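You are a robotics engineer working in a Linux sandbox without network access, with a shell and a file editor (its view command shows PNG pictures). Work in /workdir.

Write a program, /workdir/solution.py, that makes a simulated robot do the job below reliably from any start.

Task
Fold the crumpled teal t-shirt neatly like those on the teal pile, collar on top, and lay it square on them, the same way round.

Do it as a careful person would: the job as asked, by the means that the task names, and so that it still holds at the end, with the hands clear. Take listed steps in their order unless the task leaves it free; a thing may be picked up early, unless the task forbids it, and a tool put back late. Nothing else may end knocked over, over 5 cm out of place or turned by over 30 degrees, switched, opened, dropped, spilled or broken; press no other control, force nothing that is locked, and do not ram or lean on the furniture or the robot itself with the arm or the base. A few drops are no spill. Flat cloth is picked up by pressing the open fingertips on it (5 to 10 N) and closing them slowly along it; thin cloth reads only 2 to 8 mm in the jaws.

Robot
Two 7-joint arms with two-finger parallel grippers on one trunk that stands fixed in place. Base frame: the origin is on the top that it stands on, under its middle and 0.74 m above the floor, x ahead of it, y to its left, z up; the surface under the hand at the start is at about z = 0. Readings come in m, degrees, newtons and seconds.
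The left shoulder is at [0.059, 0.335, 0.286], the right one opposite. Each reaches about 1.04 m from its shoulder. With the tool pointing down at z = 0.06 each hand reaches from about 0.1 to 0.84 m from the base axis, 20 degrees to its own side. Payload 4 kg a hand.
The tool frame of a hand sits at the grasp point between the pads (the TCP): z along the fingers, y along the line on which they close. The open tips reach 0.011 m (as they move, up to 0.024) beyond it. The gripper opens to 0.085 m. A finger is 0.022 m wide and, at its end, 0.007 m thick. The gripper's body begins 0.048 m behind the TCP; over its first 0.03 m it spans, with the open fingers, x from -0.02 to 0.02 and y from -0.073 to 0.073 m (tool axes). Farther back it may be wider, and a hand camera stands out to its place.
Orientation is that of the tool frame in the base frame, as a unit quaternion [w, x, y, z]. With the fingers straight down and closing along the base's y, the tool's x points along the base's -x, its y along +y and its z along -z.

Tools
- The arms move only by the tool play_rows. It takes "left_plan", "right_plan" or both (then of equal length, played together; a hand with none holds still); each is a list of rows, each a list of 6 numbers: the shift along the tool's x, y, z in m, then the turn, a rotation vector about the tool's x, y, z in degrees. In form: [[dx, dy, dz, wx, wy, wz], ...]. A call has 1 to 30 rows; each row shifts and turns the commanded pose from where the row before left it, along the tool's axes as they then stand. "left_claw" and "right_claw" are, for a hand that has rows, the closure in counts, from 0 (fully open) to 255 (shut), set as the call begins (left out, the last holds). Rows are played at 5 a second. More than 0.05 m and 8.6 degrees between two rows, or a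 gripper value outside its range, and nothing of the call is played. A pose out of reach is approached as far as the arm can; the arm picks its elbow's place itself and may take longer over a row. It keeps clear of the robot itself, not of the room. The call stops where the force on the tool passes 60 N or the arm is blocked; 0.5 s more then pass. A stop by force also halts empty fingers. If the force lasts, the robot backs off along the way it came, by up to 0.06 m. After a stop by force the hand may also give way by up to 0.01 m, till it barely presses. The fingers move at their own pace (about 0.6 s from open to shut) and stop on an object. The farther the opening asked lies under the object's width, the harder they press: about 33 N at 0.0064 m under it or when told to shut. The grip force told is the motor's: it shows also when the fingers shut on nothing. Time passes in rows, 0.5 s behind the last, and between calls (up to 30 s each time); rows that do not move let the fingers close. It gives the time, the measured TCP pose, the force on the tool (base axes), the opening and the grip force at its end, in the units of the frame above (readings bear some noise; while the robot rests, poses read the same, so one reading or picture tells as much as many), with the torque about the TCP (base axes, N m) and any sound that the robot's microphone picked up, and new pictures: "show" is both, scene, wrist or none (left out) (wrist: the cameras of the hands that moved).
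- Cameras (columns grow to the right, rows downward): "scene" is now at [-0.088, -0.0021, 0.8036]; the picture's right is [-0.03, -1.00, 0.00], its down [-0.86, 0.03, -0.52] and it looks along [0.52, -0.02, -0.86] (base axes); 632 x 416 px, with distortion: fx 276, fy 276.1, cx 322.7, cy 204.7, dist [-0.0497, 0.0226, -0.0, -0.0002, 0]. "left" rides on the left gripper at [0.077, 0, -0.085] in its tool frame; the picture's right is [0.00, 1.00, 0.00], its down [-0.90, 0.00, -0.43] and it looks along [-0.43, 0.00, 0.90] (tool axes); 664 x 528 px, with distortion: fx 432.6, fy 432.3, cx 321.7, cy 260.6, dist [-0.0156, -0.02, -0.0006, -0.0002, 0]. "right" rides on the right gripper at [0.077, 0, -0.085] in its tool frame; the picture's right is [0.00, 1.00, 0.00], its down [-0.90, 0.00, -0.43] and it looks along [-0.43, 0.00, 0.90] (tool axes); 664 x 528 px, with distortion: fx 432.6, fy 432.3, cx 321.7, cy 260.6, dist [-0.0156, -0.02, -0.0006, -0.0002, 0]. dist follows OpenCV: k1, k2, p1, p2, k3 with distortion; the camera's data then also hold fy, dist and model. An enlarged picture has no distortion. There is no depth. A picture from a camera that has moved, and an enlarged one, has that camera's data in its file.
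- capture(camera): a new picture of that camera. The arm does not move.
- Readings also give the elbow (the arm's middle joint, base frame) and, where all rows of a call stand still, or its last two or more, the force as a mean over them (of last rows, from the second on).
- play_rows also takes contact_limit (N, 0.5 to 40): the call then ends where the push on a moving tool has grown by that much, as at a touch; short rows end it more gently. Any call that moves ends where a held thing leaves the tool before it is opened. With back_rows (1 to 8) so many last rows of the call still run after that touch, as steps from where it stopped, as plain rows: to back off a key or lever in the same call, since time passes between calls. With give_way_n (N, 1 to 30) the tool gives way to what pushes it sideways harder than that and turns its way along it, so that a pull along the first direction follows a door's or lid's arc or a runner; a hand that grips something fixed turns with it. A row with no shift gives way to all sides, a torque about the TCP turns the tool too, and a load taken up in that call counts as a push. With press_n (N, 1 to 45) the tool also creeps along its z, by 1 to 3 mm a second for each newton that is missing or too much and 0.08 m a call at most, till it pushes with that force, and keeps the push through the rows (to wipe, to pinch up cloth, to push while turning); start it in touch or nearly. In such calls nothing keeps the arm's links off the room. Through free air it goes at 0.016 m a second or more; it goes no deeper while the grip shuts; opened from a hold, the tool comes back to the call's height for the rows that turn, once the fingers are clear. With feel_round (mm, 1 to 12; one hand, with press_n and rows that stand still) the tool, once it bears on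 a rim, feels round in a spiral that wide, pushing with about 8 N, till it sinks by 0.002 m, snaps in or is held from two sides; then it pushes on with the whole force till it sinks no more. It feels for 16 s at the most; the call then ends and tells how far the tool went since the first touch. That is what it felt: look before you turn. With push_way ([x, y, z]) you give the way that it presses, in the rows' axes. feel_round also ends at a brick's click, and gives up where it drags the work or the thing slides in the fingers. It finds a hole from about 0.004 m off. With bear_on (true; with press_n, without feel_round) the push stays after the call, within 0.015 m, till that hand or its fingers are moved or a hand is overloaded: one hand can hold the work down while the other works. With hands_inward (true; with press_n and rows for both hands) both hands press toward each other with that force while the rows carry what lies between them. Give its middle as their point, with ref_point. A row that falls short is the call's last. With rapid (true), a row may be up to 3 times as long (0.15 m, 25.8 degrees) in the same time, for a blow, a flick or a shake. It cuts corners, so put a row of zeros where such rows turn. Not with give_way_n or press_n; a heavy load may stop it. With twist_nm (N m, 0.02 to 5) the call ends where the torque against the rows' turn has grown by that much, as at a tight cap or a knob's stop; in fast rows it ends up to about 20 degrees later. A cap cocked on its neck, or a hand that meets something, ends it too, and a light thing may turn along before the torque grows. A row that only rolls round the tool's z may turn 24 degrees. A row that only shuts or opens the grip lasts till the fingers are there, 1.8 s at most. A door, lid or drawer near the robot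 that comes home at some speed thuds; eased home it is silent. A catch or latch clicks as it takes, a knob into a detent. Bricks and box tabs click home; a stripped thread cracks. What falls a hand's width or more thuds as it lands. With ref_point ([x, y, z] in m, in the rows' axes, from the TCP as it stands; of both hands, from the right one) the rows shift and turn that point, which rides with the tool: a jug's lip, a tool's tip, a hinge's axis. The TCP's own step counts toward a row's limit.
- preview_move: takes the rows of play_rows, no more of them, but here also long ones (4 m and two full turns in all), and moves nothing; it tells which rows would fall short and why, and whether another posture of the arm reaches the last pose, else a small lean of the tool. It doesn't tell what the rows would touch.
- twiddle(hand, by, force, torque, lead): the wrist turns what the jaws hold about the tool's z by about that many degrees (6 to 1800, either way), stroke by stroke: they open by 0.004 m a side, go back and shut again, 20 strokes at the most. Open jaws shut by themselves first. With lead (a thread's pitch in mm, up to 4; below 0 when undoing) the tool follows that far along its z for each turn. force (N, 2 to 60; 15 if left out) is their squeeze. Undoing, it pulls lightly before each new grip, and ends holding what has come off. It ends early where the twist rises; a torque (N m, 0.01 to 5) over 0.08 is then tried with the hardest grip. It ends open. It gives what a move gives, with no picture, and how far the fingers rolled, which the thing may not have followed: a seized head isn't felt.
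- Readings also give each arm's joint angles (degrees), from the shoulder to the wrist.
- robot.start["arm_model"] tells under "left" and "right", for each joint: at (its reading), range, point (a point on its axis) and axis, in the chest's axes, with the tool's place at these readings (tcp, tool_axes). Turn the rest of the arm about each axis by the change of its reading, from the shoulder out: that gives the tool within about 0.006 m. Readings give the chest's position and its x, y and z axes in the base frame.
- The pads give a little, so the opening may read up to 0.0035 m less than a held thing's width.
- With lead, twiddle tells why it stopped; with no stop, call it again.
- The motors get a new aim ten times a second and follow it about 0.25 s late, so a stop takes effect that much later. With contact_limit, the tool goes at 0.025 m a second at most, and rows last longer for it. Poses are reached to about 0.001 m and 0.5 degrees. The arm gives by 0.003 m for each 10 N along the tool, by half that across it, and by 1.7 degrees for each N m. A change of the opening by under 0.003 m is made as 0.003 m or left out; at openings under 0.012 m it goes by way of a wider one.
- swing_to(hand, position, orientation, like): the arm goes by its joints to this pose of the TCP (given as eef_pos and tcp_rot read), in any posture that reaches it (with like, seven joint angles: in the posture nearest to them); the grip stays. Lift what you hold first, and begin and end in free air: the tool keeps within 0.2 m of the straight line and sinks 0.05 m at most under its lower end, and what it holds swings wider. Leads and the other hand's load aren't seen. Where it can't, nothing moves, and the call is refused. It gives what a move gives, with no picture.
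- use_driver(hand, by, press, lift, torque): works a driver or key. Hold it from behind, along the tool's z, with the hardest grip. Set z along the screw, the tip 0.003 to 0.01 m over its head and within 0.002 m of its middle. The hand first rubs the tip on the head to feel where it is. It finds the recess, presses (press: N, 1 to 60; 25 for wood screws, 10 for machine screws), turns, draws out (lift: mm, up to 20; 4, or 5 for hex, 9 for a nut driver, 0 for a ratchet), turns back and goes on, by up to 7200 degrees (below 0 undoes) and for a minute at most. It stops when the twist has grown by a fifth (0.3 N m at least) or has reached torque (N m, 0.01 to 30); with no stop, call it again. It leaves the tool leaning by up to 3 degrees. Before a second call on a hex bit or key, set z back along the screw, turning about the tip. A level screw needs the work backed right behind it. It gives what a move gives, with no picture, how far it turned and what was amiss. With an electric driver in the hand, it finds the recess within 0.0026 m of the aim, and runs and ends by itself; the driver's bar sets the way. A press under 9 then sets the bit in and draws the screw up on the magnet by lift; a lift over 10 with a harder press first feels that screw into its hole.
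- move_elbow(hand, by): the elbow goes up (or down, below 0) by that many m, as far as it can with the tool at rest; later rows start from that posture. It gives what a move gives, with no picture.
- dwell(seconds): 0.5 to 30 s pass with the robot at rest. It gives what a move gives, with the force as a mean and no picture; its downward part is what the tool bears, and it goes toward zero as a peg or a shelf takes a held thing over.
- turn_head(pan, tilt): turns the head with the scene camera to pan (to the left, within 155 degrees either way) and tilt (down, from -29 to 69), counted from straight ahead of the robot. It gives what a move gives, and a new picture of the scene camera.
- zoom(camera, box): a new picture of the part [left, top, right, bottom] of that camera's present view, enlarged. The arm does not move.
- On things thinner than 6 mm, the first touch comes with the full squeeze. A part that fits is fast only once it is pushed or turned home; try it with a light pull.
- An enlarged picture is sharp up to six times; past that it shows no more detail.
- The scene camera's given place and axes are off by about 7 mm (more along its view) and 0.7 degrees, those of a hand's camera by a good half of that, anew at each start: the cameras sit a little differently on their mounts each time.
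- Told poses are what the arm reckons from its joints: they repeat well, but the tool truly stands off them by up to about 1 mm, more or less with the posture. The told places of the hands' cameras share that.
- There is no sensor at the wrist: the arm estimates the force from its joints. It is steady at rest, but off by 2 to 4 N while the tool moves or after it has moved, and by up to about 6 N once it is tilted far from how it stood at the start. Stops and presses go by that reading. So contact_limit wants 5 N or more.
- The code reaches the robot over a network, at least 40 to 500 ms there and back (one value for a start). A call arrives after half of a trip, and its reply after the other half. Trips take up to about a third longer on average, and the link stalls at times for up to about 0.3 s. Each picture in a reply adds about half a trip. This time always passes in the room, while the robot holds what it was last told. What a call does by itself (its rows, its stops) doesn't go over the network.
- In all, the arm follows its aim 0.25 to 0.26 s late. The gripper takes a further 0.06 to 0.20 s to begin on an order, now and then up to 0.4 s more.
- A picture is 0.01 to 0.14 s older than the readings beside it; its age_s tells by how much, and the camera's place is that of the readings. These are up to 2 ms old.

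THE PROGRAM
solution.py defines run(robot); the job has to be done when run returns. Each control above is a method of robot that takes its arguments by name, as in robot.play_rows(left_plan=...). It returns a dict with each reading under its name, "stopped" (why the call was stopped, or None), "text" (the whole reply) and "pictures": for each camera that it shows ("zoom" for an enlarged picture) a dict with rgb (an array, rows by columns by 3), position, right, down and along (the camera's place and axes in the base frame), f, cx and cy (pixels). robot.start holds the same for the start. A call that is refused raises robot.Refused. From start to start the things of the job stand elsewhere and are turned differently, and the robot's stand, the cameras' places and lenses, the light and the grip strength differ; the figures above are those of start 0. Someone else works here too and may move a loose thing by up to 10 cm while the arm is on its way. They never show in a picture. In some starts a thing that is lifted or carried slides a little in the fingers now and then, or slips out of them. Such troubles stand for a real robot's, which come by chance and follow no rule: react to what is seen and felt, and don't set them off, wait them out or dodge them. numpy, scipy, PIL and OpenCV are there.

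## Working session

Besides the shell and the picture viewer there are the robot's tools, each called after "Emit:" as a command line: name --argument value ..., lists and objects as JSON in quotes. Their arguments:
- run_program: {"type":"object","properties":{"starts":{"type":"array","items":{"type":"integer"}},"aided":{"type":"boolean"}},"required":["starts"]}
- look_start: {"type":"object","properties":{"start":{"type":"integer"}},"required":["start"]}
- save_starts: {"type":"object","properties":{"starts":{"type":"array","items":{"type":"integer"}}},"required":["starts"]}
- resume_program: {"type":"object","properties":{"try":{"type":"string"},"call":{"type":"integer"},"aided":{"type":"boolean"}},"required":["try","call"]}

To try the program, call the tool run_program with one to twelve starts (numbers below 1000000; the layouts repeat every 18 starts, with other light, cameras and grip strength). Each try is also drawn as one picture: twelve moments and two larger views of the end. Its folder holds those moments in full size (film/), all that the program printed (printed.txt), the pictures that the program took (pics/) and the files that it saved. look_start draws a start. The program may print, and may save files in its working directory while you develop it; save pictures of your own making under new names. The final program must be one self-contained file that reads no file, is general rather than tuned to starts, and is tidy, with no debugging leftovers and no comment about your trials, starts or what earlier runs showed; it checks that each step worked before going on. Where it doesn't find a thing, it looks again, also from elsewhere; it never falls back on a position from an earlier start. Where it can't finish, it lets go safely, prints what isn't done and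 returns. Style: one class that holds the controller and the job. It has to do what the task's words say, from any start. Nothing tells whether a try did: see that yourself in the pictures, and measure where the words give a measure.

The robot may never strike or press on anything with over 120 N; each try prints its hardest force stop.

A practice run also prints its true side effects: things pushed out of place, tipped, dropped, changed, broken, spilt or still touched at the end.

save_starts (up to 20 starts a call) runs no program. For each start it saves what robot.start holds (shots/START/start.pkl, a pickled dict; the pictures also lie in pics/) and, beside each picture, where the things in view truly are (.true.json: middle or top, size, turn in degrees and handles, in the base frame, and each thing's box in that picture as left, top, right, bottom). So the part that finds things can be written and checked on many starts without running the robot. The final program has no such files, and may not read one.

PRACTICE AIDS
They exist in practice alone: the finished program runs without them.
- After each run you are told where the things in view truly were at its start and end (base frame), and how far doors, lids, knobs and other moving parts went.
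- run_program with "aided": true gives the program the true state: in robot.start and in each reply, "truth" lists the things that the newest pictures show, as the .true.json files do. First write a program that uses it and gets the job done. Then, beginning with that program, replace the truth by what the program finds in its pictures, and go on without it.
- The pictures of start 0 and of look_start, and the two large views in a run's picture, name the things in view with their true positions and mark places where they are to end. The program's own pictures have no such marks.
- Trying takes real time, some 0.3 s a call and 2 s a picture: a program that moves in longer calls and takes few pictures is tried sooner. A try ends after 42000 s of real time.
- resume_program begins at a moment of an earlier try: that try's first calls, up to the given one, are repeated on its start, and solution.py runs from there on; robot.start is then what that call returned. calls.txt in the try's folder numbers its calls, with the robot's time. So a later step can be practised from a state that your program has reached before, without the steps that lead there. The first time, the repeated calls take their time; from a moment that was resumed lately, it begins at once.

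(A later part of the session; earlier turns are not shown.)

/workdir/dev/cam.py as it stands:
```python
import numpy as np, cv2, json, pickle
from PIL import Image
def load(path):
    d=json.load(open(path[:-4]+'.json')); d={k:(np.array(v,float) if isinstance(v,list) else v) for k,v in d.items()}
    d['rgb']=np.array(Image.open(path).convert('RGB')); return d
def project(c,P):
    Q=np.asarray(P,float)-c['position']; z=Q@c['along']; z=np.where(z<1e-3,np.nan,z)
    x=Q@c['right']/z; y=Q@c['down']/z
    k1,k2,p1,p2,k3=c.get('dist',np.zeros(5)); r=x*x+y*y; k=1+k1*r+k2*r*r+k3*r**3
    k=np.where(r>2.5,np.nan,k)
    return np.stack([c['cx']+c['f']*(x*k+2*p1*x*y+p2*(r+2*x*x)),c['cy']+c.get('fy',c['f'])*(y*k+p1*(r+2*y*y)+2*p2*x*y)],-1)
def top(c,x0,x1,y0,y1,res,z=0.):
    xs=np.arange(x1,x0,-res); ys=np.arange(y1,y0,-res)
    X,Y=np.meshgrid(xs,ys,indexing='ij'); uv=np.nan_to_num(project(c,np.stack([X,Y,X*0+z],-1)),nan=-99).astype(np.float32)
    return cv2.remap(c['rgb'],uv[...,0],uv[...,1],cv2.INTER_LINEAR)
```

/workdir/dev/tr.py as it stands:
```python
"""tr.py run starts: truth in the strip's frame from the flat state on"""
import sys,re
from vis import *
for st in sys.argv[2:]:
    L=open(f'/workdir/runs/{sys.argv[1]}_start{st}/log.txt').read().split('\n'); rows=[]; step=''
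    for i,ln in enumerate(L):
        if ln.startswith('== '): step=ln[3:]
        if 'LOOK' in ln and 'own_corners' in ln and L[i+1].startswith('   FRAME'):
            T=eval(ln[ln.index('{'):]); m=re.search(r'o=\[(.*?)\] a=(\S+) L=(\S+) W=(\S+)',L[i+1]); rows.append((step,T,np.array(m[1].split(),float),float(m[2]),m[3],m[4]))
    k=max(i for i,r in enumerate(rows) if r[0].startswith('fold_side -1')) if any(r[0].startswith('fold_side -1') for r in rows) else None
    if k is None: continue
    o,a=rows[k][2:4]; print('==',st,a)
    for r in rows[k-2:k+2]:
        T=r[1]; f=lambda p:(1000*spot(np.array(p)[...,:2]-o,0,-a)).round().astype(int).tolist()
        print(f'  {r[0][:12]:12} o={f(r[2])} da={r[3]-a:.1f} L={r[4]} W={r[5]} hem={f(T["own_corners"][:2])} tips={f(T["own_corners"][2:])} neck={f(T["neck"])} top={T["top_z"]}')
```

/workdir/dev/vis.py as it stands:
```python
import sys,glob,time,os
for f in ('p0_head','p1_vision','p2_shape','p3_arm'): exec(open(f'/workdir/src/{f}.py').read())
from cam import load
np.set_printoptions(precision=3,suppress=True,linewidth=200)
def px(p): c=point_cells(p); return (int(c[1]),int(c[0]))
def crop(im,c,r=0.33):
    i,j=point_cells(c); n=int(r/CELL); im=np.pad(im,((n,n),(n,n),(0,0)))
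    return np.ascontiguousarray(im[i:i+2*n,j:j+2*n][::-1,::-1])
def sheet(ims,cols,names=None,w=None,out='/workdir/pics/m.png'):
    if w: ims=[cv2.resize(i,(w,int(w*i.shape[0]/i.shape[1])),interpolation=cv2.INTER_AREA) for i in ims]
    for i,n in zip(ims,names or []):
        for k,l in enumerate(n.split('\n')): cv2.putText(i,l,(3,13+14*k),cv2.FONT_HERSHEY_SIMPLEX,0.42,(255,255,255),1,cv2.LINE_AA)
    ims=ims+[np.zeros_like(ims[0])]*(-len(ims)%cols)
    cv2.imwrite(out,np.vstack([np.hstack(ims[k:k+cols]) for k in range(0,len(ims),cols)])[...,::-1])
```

View /workdir/runs/010_start432/film.png

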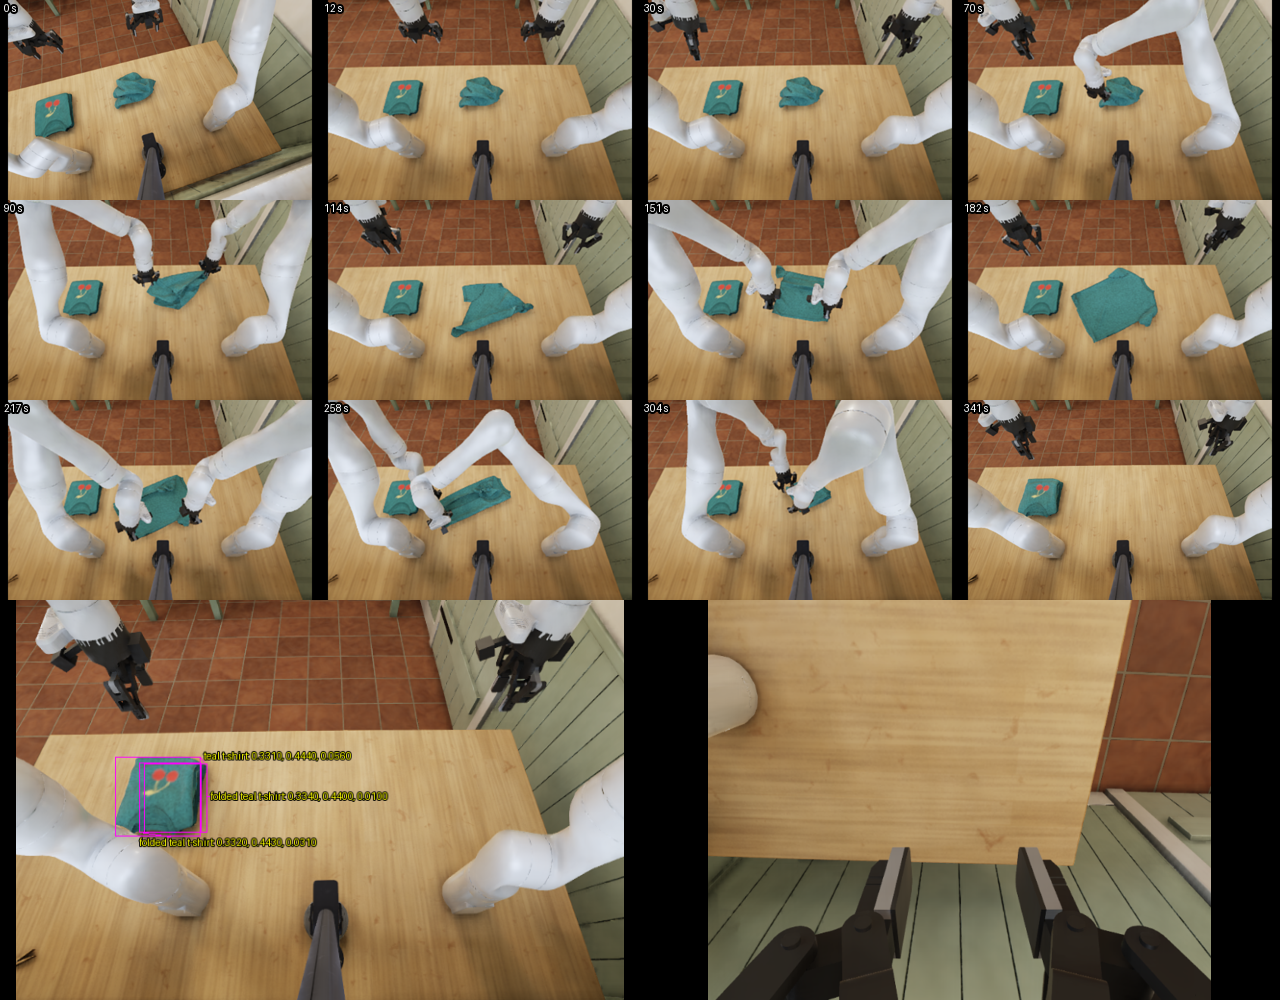

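```bash
cd /workdir/dev; python3 chk.py 010 432 435 439 442 451 456 458 462 482 484 | grep check_pile; python3 hl.py 010; python3 tr.py 010 432 435 439 442 451 456 458 462 473 482 484; grep -h "END" /workdir/runs/010_start*/log.txt | cut -c1-420
```

```text
432 check_pile ext [-0.105 -0.106] [0.123 0.101] beyond 0.015 printed 0.0012 mark [-0.022 -0.007]
435 check_pile ext [-0.116 -0.094] [0.122 0.104] beyond 0.014 printed 0.00123 mark [-0.016 -0.018]
439 check_pile ext [-0.109 -0.103] [0.118 0.102] beyond 0.013 printed 0.00134 mark [-0.013 -0.   ]
442 check_pile ext [-0.112 -0.1  ] [0.117 0.098] beyond 0.01 printed 0.00117 mark [-0.006  0.002]
451 check_pile ext [-0.112 -0.1  ] [0.119 0.096] beyond 0.01 printed 0.00132 mark [-0.021  0.001]
456 check_pile ext [-0.114 -0.096] [0.115 0.089] beyond 0.006 printed 0.0011 mark [-0.011 -0.022]
458 check_pile ext [-0.106 -0.12 ] [0.121 0.111] beyond 0.029 printed 0.00119 mark [-0.014 -0.007]
462 check_pile ext [-0.115 -0.108] [0.116 0.093] beyond 0.017 printed 0.00113 mark [-0.014  0.003]
482 check_pile ext [-0.115 -0.085] [0.12  0.119] beyond 0.029 printed 0.00139 mark [-0.014 -0.033]
484 check_pile ext [-0.111 -0.106] [0.125 0.108] beyond 0.017 printed 0.00111 mark [-0.019  0.001]
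010:432  69 same span 0.266->0.273 o [0.0025, 0.0029] lean [0, 13] a=-62.4 L=0.432 W=0.315 neck=0.006 res=3.9 
010:435  57 FLIP span 0.269->0.277 o [0.0032, 0.0035] lean [-5, 0] a=-105.2 L=0.406 W=0.312 neck=0.010 res=6.7 
010:435  71 same span 0.281->0.285 o [0.0038, 0.0046] lean [0, 25] a=-108.0 L=0.426 W=0.319 neck=0.008 res=7.6 
010:435  85 same span 0.270->0.277 o [0.0032, 0.0028] lean [4, 25] a=-101.9 L=0.432 W=0.319 neck=0.008 res=5.2 
010:439  80 same span 0.263->0.273 o [0.0021, 0.0039] lean [14, 1] a=58.4 L=0.421 W=0.315 neck=0.010 res=1.8 
010:442  72 same span 0.258->0.265 o [0.0046, 0.0035] lean [-4, 16] a=-18.1 L=0.434 W=0.312 neck=0.010 res=3.7 
010:442  86 same span 0.270->0.277 o [0.0035, 0.0046] lean [13, 12] a=58.0 L=0.423 W=0.313 neck=0.008 res=2.6 
010:451  72 same span 0.255->0.260 o [0.0025, 0.0022] lean [15, 22] a=57.1 L=0.430 W=0.311 neck=0.010 res=3.8 
010:456  72 same span 0.259->0.267 o [0.0032, 0.004] lean [21, 13] a=-63.2 L=0.426 W=0.313 neck=0.010 res=3.1 
010:458  74 same span 0.277->0.284 o [0.002, 0.0032] lean [5, 27] a=-32.9 L=0.430 W=0.311 neck=0.006 res=2.3 
010:462  56 same span 0.276->0.282 o [0.0029, 0.0025] lean [13, 17] a=60.5 L=0.429 W=0.313 neck=0.008 res=1.5 
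010:470  67 FLIP span 0.280->0.288 o [0.0034, 0.0027] lean [24, 24] a=-120.0 L=0.422 W=0.330 neck=-0.040 res=4.1 
010:470  81 same span 0.285->0.290 o [0.0042, 0.0023] lean [25, 20] a=-123.3 L=0.419 W=0.343 neck=0.074 res=7.6 
010:470  95 same span 0.293->0.299 o [0.0034, 0.0023] lean [22, 22] a=-117.0 L=0.419 W=0.337 neck=0.074 res=8.6 
010:470 109 same span 0.299->0.302 o [0.0034, 0.0027] lean [23, 23] a=-101.7 L=0.444 W=0.312 neck=0.012 res=15.2 
010:470 124 same span 0.314->0.318 o [0.0034, 0.0019] lean [26, 20] a=-116.0 L=0.424 W=0.341 neck=0.074 res=9.0 
010:473  59 FLIP span 0.265->0.273 o [0.0029, 0.0032] lean [2, 26] a=-119.4 L=0.434 W=0.309 neck=0.006 res=8.9 
010:473  74 same span 0.264->0.270 o [0.0023, 0.0023] lean [14, 25] a=-116.8 L=0.431 W=0.310 neck=-0.022 res=5.5 
010:473 121 same span 0.246->0.254 o [0.0032, 0.0029] lean [16, 20] a=-44.4 L=0.429 W=0.300 neck=-0.014 res=2.6 
010:482  72 FLIP span 0.263->0.272 o [0.0028, 0.0032] lean [14, 5] a=92.1 L=0.437 W=0.310 neck=-0.008 res=2.4 front up
010:482  86 FLIP span 0.277->0.285 o [0.0032, 0.0037] lean [26, 22] a=-106.8 L=0.429 W=0.318 neck=0.016 res=3.6 
010:484  71 same span 0.259->0.267 o [0.0026, 0.0032] lean [13, 6] a=58.1 L=0.432 W=0.317 neck=0.008 res=4.2 
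   END True {'name': 'teal t-shirt', 'centre': [0.331, 0.444, 0.056], 'corners': [[0.428, 0.533, 0.067], [0.232, 0.541, 0.051], [0.223, 0.347, 0.052], [0.427, 0.361, 0.05]], 'top_z': 0.081, 'own_corners': [[0.241, 0.394, 0.047], [0.257, 0.496, 0.061], [0.308, 0.503, 0.055], [0.308, 0.416, 0.05]], 'lies_open': 0.28, 'neck': [0.22, 0.446, 0.042]}
   END True {'name': 'teal t-shirt', 'centre': [0.294, 0.288, 0.057], 'corners': [[0.388, 0.38, 0.065], [0.182, 0.37, 0.046], [0.186, 0.184, 0.043], [0.392, 0.206, 0.061]], 'top_z': 0.08, 'own_corners': [[0.205, 0.266, 0.052], [0.237, 0.345, 0.056], [0.255, 0.347, 0.062], [0.233, 0.298, 0.047]], 'lies_open': 0.29, 'neck': [0.174, 0.282, 0.043]}
   END True {'name': 'teal t-shirt', 'centre': [0.289, 0.392, 0.055], 'corners': [[0.382, 0.478, 0.061], [0.182, 0.488, 0.049], [0.18, 0.298, 0.053], [0.39, 0.31, 0.058]], 'top_z': 0.076, 'own_corners': [[0.207, 0.346, 0.05], [0.192, 0.467, 0.045], [0.242, 0.447, 0.059], [0.278, 0.371, 0.052]], 'lies_open': 0.29, 'neck': [0.177, 0.398, 0.043]}
   END True {'name': 'teal t-shirt', 'centre': [0.291, 0.396, 0.054], 'corners': [[0.39, 0.48, 0.061], [0.185, 0.48, 0.062], [0.192, 0.294, 0.046], [0.387, 0.308, 0.053]], 'top_z': 0.074, 'own_corners': [[0.187, 0.331, 0.049], [0.186, 0.446, 0.051], [0.257, 0.459, 0.06], [0.257, 0.356, 0.049]], 'lies_open': 0.27, 'neck': [0.182, 0.4, 0.045]}
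   END True {'name': 'teal t-shirt', 'centre': [0.339, 0.344, 0.056], 'corners': [[0.43, 0.43, 0.061], [0.225, 0.431, 0.043], [0.227, 0.254, 0.054], [0.434, 0.255, 0.056]], 'top_z': 0.077, 'own_corners': [[0.257, 0.269, 0.046], [0.265, 0.392, 0.057], [0.298, 0.416, 0.058], [0.321, 0.32, 0.053]], 'lies_open': 0.29, 'neck': [0.221, 0.341, 0.043]}
   END True {'name': 'teal t-shirt', 'centre': [0.297, 0.544, 0.057], 'corners': [[0.386, 0.62, 0.071], [0.193, 0.624, 0.054], [0.179, 0.456, 0.05], [0.392, 0.461, 0.058]], 'top_z': 0.081, 'own_corners': [[0.216, 0.523, 0.056], [0.201, 0.602, 0.052], [0.289, 0.609, 0.051], [0.265, 0.527, 0.057]], 'lies_open': 0.26, 'neck': [0.185, 0.536, 0.043]}
   END False {'name': 'teal t-shirt', 'centre': [0.287, 0.393, 0.055], 'corners': [[0.382, 0.479, 0.053], [0.19, 0.494, 0.046], [0.19, 0.282, 0.054], [0.384, 0.308, 0.063]], 'top_z': 0.08, 'own_corners': [[0.198, 0.341, 0.046], [0.204, 0.506, 0.03], [0.243, 0.487, 0.056], [0.268, 0.371, 0.049]], 'lies_open': 0.3, 'neck': [0.175, 0.376, 0.043]}
   END True {'name': 'teal t-shirt', 'centre': [0.293, 0.453, 0.055], 'corners': [[0.39, 0.539, 0.06], [0.185, 0.545, 0.043], [0.191, 0.35, 0.059], [0.386, 0.358, 0.063]], 'top_z': 0.076, 'own_corners': [[0.2, 0.399, 0.05], [0.219, 0.508, 0.059], [0.256, 0.524, 0.056], [0.259, 0.47, 0.049]], 'lies_open': 0.29, 'neck': [0.181, 0.449, 0.043]}
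   END False {'name': 'teal t-shirt', 'centre': [0.289, 0.381, 0.058], 'corners': [[0.387, 0.475, 0.064], [0.187, 0.466, 0.048], [0.178, 0.278, 0.049], [0.39, 0.306, 0.049]], 'top_z': 0.079, 'own_corners': [[0.204, 0.346, 0.052], [0.24, 0.461, 0.052], [0.239, 0.391, 0.068], [0.219, 0.353, 0.055]], 'lies_open': 0.28, 'neck': [0.175, 0.369, 0.043]}
   END True {'name': 'teal t-shirt', 'centre': [0.288, 0.396, 0.054], 'corners': [[0.385, 0.482, 0.05], [0.18, 0.494, 0.054], [0.175, 0.306, 0.049], [0.381, 0.297, 0.054]], 'top_z': 0.073, 'own_corners': [[0.21, 0.319, 0.047], [0.193, 0.457, 0.049], [0.244, 0.472, 0.053], [0.248, 0.368, 0.049]], 'lies_open': 0.31, 'neck': [0.172, 0.406, 0.043]}
```

View /workdir/pics/m.png

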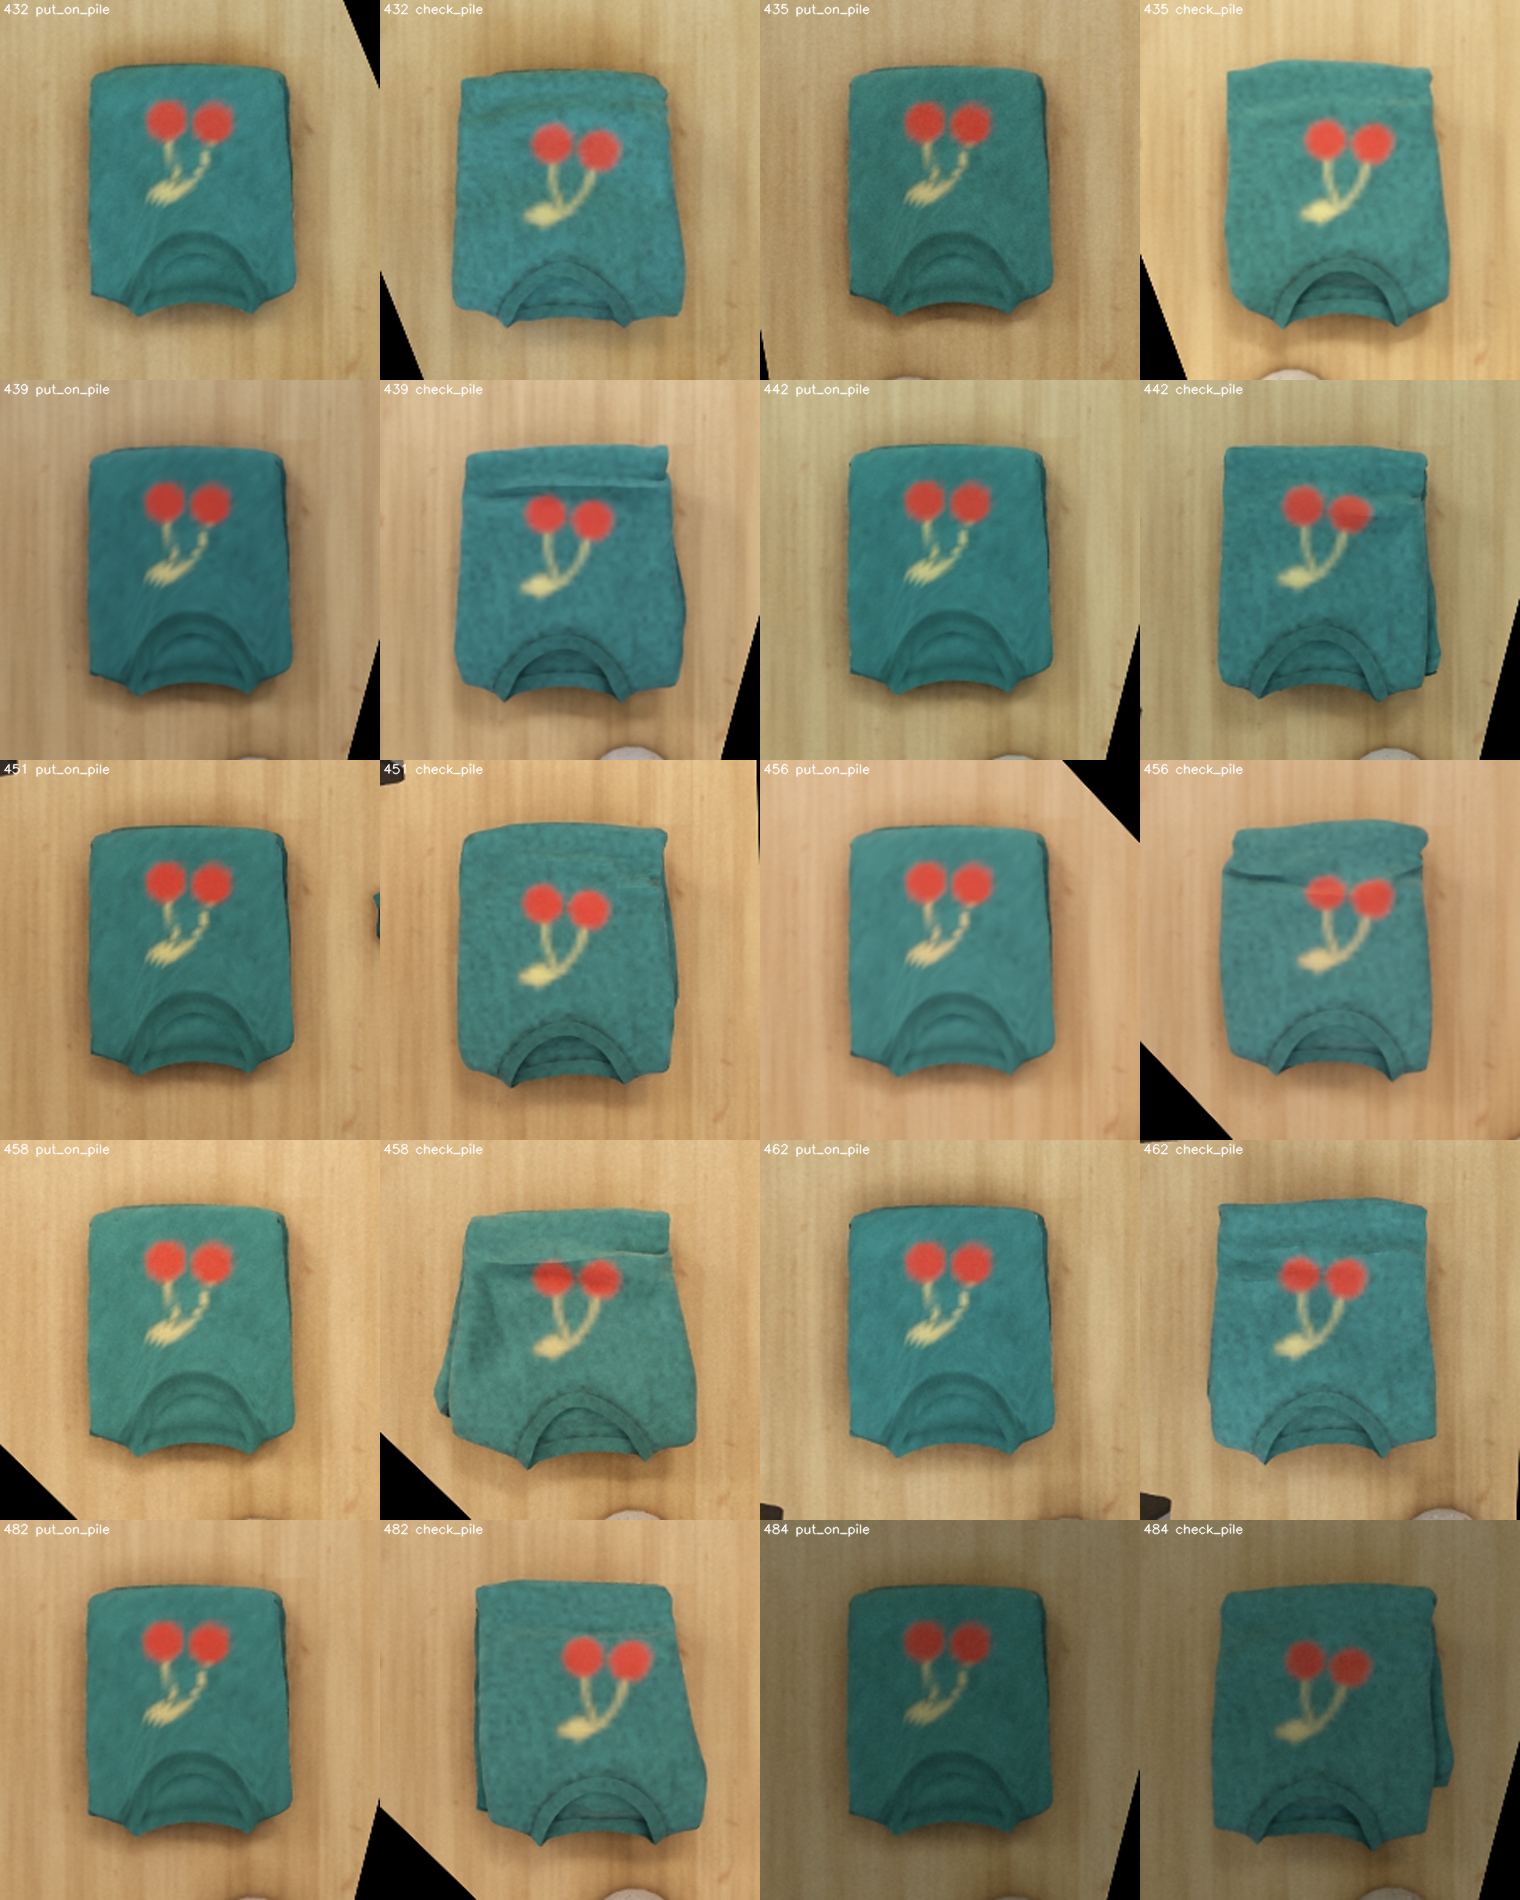

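```bash
cd /workdir/dev; python3 looks.py 010 432,435,439,442,451,456,458,462,482,484 280 hem 0.27; grep -A3 "LOOK" /workdir/runs/010_start458/log.txt | cut -c1-330 | tail -32
```

```text
32 zoom {'camera': 'scene', 'box': [248, 112, 472, 310]}
33 t=82.3 w=801 n=4  l: [0.358 0.039 0.   ] [ 6. -0. -1.] F[-2.  0. 11.] o=0.0344 e[0.3 0.2 0.6] j[ 30  41 -20 112  25  30 -74]
--
   LOOK 45 at=[0.34, -0.074] area=0.101 print=0.0008 {'own_corners': [[0.324, -0.05], [0.494, 0.154], [0.192, 0.079], [0.402, -0.285]], 'neck': [0.207, -0.179], 'lies_open': 0.67, 'top_z': 0.03}
== spread_by_cuff
46 t=116.4 w=1870 n=14  l: [0.242 0.063 0.071] [-9.  0. -0.] F[-0.  1.  0.] o=0.0377 e[0.21 0.23 0.67] j[ 35  25 -26 126  20  33 -68] r: [ 0.42  -0.289  0.071] [21.  0.  0.] F[-0. -1.  1.] o=0.0379 e[ 0.26 -0.42  0.64] j[-21  32 -38 119  31  39 -16]
47 zoom {'camera': 'scene', 'box': [235, 118, 462, 322]}
--
   LOOK 60 at=[0.33, -0.039] area=0.096 print=0.0000 {'own_corners': [[0.145, -0.122], [0.244, 0.157], [0.456, 0.157], [0.354, -0.28]], 'neck': [0.315, -0.05], 'lies_open': 0.65, 'top_z': 0.032}
== spread_by_hem
   not clear 0.0 r.space=-0.019@64/65[  0.31  -0.29   0.12 150.     5.     8.66]
   not clear 0.0 r.joint=-0.015@14/15[  0.15  -0.12   0.07 -77.71   0.64  -2.93]
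--
   LOOK 74 at=[0.318, -0.164] area=0.137 print=0.0000 {'own_corners': [[0.077, -0.177], [0.215, 0.079], [0.482, -0.083], [0.298, -0.349]], 'neck': [0.495, -0.275], 'lies_open': 0.91, 'top_z': 0.028}
   FRAME o=[ 0.14  -0.051] a=-32.9 L=0.430 W=0.311 neck=0.006 res=2.3 left=[157. 156. 158. 194. 181.] right=[158. 156. 157. 200. 163.] out=[40, 50] drop=[13. 16.]
   folding cost 5.9924496424331
== fold_side 1.0 0.093
--
   LOOK 84 at=[0.3, -0.186] area=0.109 print=0.0000 {'own_corners': [[0.079, -0.169], [0.152, -0.018], [0.45, -0.174], [0.298, -0.349]], 'neck': [0.498, -0.269], 'lies_open': 0.73, 'top_z': 0.028}
   FRAME o=[ 0.124 -0.068] a=-32.9 L=0.433 W=0.250 neck=0.036 res=2.4 left=[122. 126. 128. 126. 125.] right=[127. 125. 127. 176. 137.] out=[2, 54] drop=[14. 17.]
== fold_side -1.0 0.048
85 t=212.5 w=3579 n=19  l: [ 0.078 -0.179  0.078] [-28.   0.   0.] F[0. 1. 0.] o=0.0284 e[0.11 0.06 0.61] j[ 80  40 -12  89  10  52 -69] r: [ 0.278 -0.367  0.078] [-33.  -3.   2.] F[0. 1. 2.] o=0.0284 e[ 0.16 -0.35  0.69] j[ -8  14   5 140  -5  30 -16]
--
   LOOK 95 at=[0.321, -0.149] area=0.073 print=0.0000 {'own_corners': [[0.152, -0.039], [0.153, -0.016], [0.456, -0.168], [0.383, -0.204]], 'neck': [0.497, -0.268], 'lies_open': 0.51, 'top_z': 0.037}
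96 t=233.9 w=3957 n=14  l: [ 0.343 -0.114  0.343] [-121.   -9.  -14.] F[-2.  1.  2.] o=0.0853 e[0.22 0.23 0.66] j[ 32  27 -26  65  -4  83  66]
97 capture {'camera': 'left'}
98 t=237.6 w=3966 n=14  l: [0.37  0.351 0.33 ] [-100.   -0.   -0.] F[0. 0. 2.] o=0.0853 e[0.06 0.34 0.71] j[-13   0  -9  98   0  82 104]
--
   LOOK 110 at=[0.407, -0.209] area=0.036 print=0.0000 {'own_corners': [[0.485, -0.271], [0.51, -0.242], [0.455, -0.172], [0.393, -0.212]], 'neck': [0.492, -0.268], 'lies_open': 0.26, 'top_z': 0.038}
111 t=268.6 w=4396 n=7  r: [ 0.399 -0.25   0.343] [79.  3. 17.] F[-1. -0.  2.] o=0.0853 e[ 0.07 -0.34  0.71] j[-34   3 -32  96 -16  80  84]
112 capture {'camera': 'right'}
113 t=271.0 w=4402 n=7  r: [ 0.369 -0.35   0.33 ] [79. -0.  0.] F[-2.  0.  2.] o=0.0853 e[ 0.06 -0.34  0.71] j[-34   1 -30  97   0  82  83]
```

View /workdir/pics/m.png

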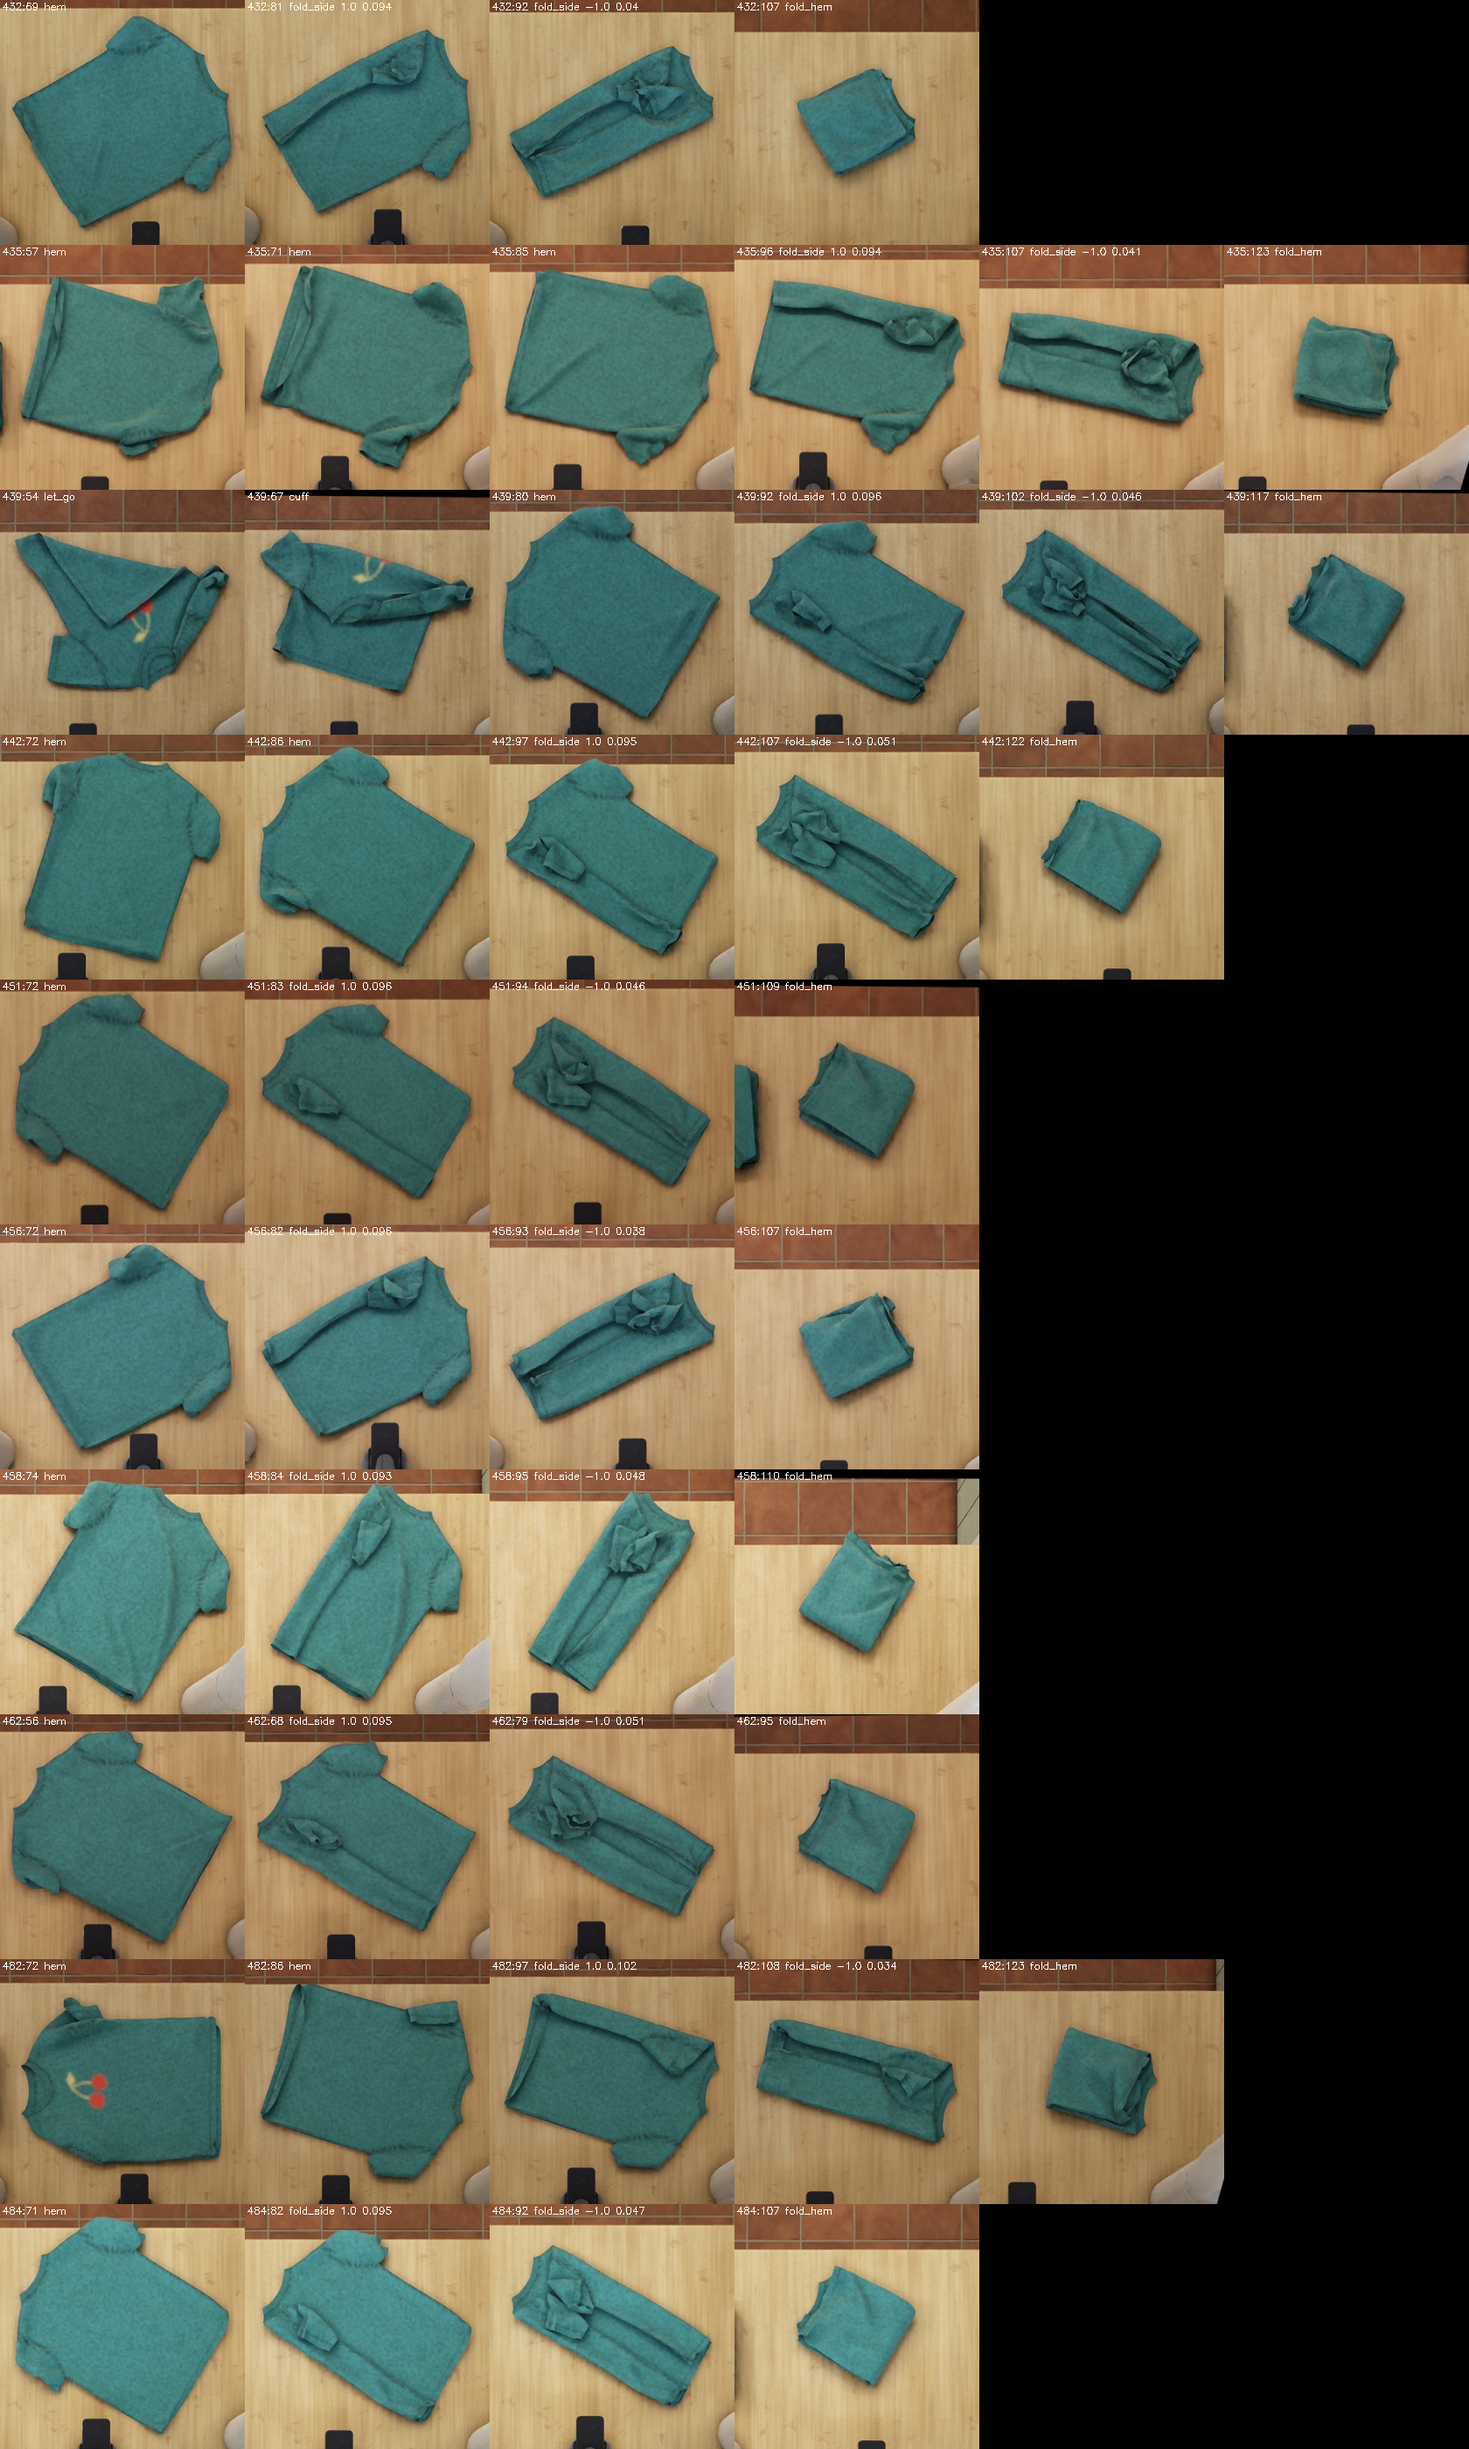

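```bash
cd /workdir/dev; python3 looks.py 010 470,473,439 270 - 0.3; for s in 470 473; do grep -E "^==|LOOK|FRAME|TROUBLE|not clear|folding cost" /workdir/runs/010_start$s/log.txt | cut -c1-260 | awk '!/not clear/ || c++<6' ; done
```

```text
== survey
   LOOK 24 at=[0.248, 0.076] area=0.034 print=0.0000 {'own_corners': [[0.222, 0.078], [0.272, 0.034], [0.304, 0.006], [0.156, 0.126]], 'neck': [0.277, -0.032], 'lies_open': 0.24, 'top_z': 0.073}
== draw_out
== take_far_tip
   LOOK 31 at=[0.375, -0.075] area=0.067 print=0.0000 {'own_corners': [[0.321, -0.034], [0.385, 0.125], [0.318, 0.074], [0.419, -0.277]], 'neck': [0.278, -0.149], 'lies_open': 0.45, 'top_z': 0.054}
   not clear 0.0 r.trunk=-0.005@13/34[  0.04  -0.2    0.32 -25.15  14.63 -20.55]
   LOOK 44 at=[0.323, 0.024] area=0.098 print=0.0008 {'own_corners': [[0.288, 0.044], [0.34, 0.293], [0.117, 0.061], [0.508, -0.096]], 'neck': [0.277, -0.143], 'lies_open': 0.66, 'top_z': 0.031}
== spread_by_cuff
== let_go
   LOOK 54 at=[0.323, 0.027] area=0.096 print=0.0007 {'own_corners': [[0.288, 0.045], [0.34, 0.293], [0.12, 0.064], [0.507, -0.103]], 'neck': [0.277, -0.138], 'lies_open': 0.66, 'top_z': 0.029}
== spread_by_hem
   not clear 0.0 r.joint=-0.006@65/76[  0.12  -0.13   0.04   4.   -17.41   6.52]
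   not clear 0.0 r.space=-0.016@44/51[  0.12  -0.17   0.05  -6.   -36.95  17.82] r.joint=-0.003@38/51[  0.12  -0.13   0.04   4.   -17.65   5.63]
   LOOK 67 at=[0.299, -0.038] area=0.122 print=0.0000 {'own_corners': [[0.288, -0.284], [0.095, -0.146], [0.185, 0.17], [0.449, -0.098]], 'neck': [0.436, 0.118], 'lies_open': 0.81, 'top_z': 0.031}
   FRAME o=[0.377 0.149] a=-120.0 L=0.422 W=0.330 neck=-0.040 res=4.1 left=[135. 174. 194. 185. 166.] right=[106. 177. 110. 118. 111.] out=[20, 71] drop=[ 14. 275.]
== spread_by_hem
   not clear 0.0 r.joint=-0.005@69/81[  0.12  -0.13   0.04   4.   -17.2    5.04]
   not clear 0.0 r.joint=-0.005@37/49[  0.12  -0.13   0.04  -0.   -18.58   6.2 ]
   LOOK 81 at=[0.298, -0.054] area=0.127 print=0.0000 {'own_corners': [[0.292, -0.307], [0.089, -0.142], [0.179, 0.162], [0.46, -0.112]], 'neck': [0.431, 0.111], 'lies_open': 0.85, 'top_z': 0.032}
   FRAME o=[0.387 0.131] a=-123.3 L=0.419 W=0.343 neck=0.074 res=7.6 left=[136. 183. 181. 190. 180.] right=[ 93. 197. 111. 119. 112.] out=[25, 81] drop=[ 0. 14.]
== spread_by_hem
   not clear 0.0 r.joint=-0.005@67/79[  0.11  -0.13   0.04   4.5  -16.92   3.75]
   LOOK 95 at=[0.299, -0.054] area=0.123 print=0.0000 {'own_corners': [[0.31, -0.305], [0.088, -0.143], [0.179, 0.171], [0.463, -0.12]], 'neck': [0.432, 0.107], 'lies_open': 0.83, 'top_z': 0.038}
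   FRAME o=[0.373 0.134] a=-117.0 L=0.419 W=0.337 neck=0.074 res=8.6 left=[143. 173. 193. 166. 164.] right=[116. 180. 125. 122. 146.] out=[39, 72] drop=[ 3. 18.]
== spread_by_hem
   LOOK 109 at=[0.303, -0.051] area=0.124 print=0.0000 {'own_corners': [[0.314, -0.303], [0.095, -0.119], [0.176, 0.172], [0.482, -0.103]], 'neck': [0.43, 0.112], 'lies_open': 0.83, 'top_z': 0.033}
   FRAME o=[0.353 0.141] a=-101.7 L=0.444 W=0.312 neck=0.012 res=15.2 left=[146. 157. 173. 126. 102.] right=[186. 131. 158. 201. 126.] out=[38, 45] drop=[50. 50.]
== spread_by_hem
   LOOK 124 at=[0.296, -0.053] area=0.125 print=0.0000 {'own_corners': [[0.31, -0.31], [0.093, -0.133], [0.173, 0.173], [0.435, -0.075]], 'neck': [0.426, 0.112], 'lies_open': 0.82, 'top_z': 0.039}
   FRAME o=[0.365 0.137] a=-116.0 L=0.424 W=0.341 neck=0.074 res=9.0 left=[148. 181. 186. 167. 165.] right=[121. 180. 118. 131. 118.] out=[35, 73] drop=[ 8. 21.]
== draw_out
== take_far_tip
   LOOK 131 at=[0.352, -0.069] area=0.059 print=0.0000 {'own_corners': [[0.237, 0.103], [0.375, 0.01], [0.393, -0.263], [0.307, 0.091]], 'neck': [0.458, -0.084], 'lies_open': 0.42, 'top_z': 0.046}
   LOOK 144 at=[0.305, -0.068] area=0.081 print=0.0000 {'own_corners': [[0.458, 0.159], [0.335, -0.015], [0.362, -0.306], [0.156, 0.062]], 'neck': [0.219, -0.188], 'lies_open': 0.54, 'top_z': 0.062}
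== spread_by_cuff
== survey
   LOOK 23 at=[0.346, -0.17] area=0.034 print=0.0000 {'own_corners': [[0.326, -0.154], [0.342, -0.219], [0.353, -0.26], [0.298, -0.077]], 'neck': [0.309, -0.276], 'lies_open': 0.24, 'top_z': 0.073}
== draw_out
== take_far_tip
   LOOK 30 at=[0.439, 0.017] area=0.058 print=0.0000 {'own_corners': [[0.415, 0.078], [0.435, -0.132], [0.332, -0.164], [0.533, 0.215]], 'neck': [0.387, 0.059], 'lies_open': 0.38, 'top_z': 0.055}
   LOOK 44 at=[0.389, -0.27] area=0.097 print=0.0000 {'own_corners': [[0.23, -0.142], [0.264, -0.435], [0.535, -0.488], [0.458, -0.061]], 'neck': [0.403, -0.273], 'lies_open': 0.65, 'top_z': 0.034}
== spread_by_hem
   not clear 0.0 r.trunk=-0.041@64/71[  0.19  -0.2    0.01  90.    25.   -24.  ] r.joint=-0.029@23/71[  0.27  -0.42   0.   101.08  -1.73   8.83]
   not clear 0.0 r.joint=-0.029@23/74[  0.27  -0.42   0.   101.08  -1.73   8.83]
   not clear 0.0 r.joint=-0.029@23/74[  0.27  -0.42   0.   101.08  -1.73   8.83]
   not clear 0.0 gap=-0.025@36/45[  0.28   0.08   0.01 -12.    -3.17   5.82][  0.54   0.     0.01 -12.    -6.05 -22.19]
   LOOK 59 at=[0.369, -0.155] area=0.132 print=0.0000 {'own_corners': [[0.333, 0.086], [0.589, -0.049], [0.48, -0.38], [0.158, -0.166]], 'neck': [0.251, -0.338], 'lies_open': 0.88, 'top_z': 0.033}
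   FRAME o=[0.467 0.028] a=-119.4 L=0.434 W=0.309 neck=0.006 res=8.9 left=[157. 154. 148. 208. 156.] right=[155. 154. 148. 195. 109.] out=[69, 42] drop=[22. 29.]
== spread_by_hem
   not clear 0.0 gap=-0.045@51/73[  0.21  -0.21   0.34 -15.    -1.55  -5.8 ][  0.47  -0.28   0.34 -15.     0.     0.  ]
   not clear 0.0 gap=-0.014@67/90[  0.21  -0.21   0.34 -15.     1.93  -0.52][  0.47  -0.28   0.34 165.     0.     0.  ]
   LOOK 74 at=[0.359, -0.167] area=0.127 print=0.0000 {'own_corners': [[0.317, 0.089], [0.578, -0.061], [0.438, -0.328], [0.172, -0.169]], 'neck': [0.24, -0.348], 'lies_open': 0.84, 'top_z': 0.038}
   FRAME o=[0.449 0.016] a=-116.8 L=0.431 W=0.310 neck=-0.022 res=5.5 left=[159. 154. 147. 175. 165.] right=[157. 154. 146. 175. 127.] out=[32, 34] drop=[17. 32.]
== spread_by_hem
== let_go
   LOOK 87 at=[0.34, -0.115] area=0.035 print=0.0000 {'own_corners': [[0.37, -0.269], [0.39, 0.035], [0.299, 0.039], [0.296, -0.258]], 'neck': [0.354, -0.117], 'lies_open': 0.24, 'top_z': 0.062}
== draw_out
== take_far_tip
   LOOK 94 at=[0.43, 0.042] area=0.050 print=0.0010 {'own_corners': [[0.414, 0.005], [0.477, 0.143], [0.496, 0.228], [0.339, -0.128]], 'neck': [0.375, 0.114], 'lies_open': 0.34, 'top_z': 0.061}
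   LOOK 108 at=[0.417, -0.259] area=0.081 print=0.0000 {'own_corners': [[0.304, -0.338], [0.318, -0.074], [0.397, -0.091], [0.537, -0.507]], 'neck': [0.406, -0.287], 'lies_open': 0.55, 'top_z': 0.042}
== spread_by_hem
   LOOK 121 at=[0.334, -0.182] area=0.124 print=0.0000 {'own_corners': [[0.107, -0.144], [0.288, 0.06], [0.508, -0.154], [0.296, -0.322]], 'neck': [0.47, -0.341], 'lies_open': 0.83, 'top_z': 0.03}
   FRAME o=[ 0.186 -0.038] a=-44.4 L=0.429 W=0.300 neck=-0.014 res=2.6 left=[153. 150. 144. 172. 141.] right=[147. 149. 145. 172. 145.] out=[33, 26] drop=[20. 21.]
   folding cost 5.226965716564088
== fold_side 1.0 0.072
   LOOK 131 at=[0.31, -0.203] area=0.099 print=0.0000 {'own_corners': [[0.109, -0.136], [0.2, -0.027], [0.43, -0.23], [0.296, -0.322]], 'neck': [0.475, -0.336], 'lies_open': 0.67, 'top_z': 0.03}
   FRAME o=[ 0.163 -0.059] a=-44.2 L=0.427 W=0.235 neck=0.020 res=2.4 left=[116. 118. 118. 115. 113.] right=[113. 117. 115. 142. 116.] out=[3, 27] drop=[15. 19.]
== fold_side -1.0 0.057
   LOOK 143 at=[0.325, -0.183] area=0.078 print=0.0000 {'own_corners': [[0.14, -0.096], [0.197, -0.03], [0.432, -0.229], [0.346, -0.314]], 'neck': [0.476, -0.335], 'lies_open': 0.55, 'top_z': 0.033}
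   FRAME o=[ 0.171 -0.041] a=-42.9 L=0.432 W=0.190 neck=-0.008 res=2.9 left=[95. 96. 94. 89. 86.] right=[89. 96. 96. 93. 92.] out=[2, 3] drop=[14. 24.]
== fold_hem
   LOOK 159 at=[0.403, -0.253] area=0.040 print=0.0000 {'own_corners': [[0.413, -0.348], [0.488, -0.301], [0.445, -0.242], [0.343, -0.31]], 'neck': [0.47, -0.341], 'lies_open': 0.28, 'top_z': 0.053}
   FRAME o=[ 0.334 -0.174] a=-49.3 L=0.224 W=0.190 neck=-0.004 res=2.7 left=[ 96.  95.  95.  95. 102.] right=[93. 94. 96. 94. 90.] out=[7, 2] drop=[17. 18.]
== put_on_pile
```

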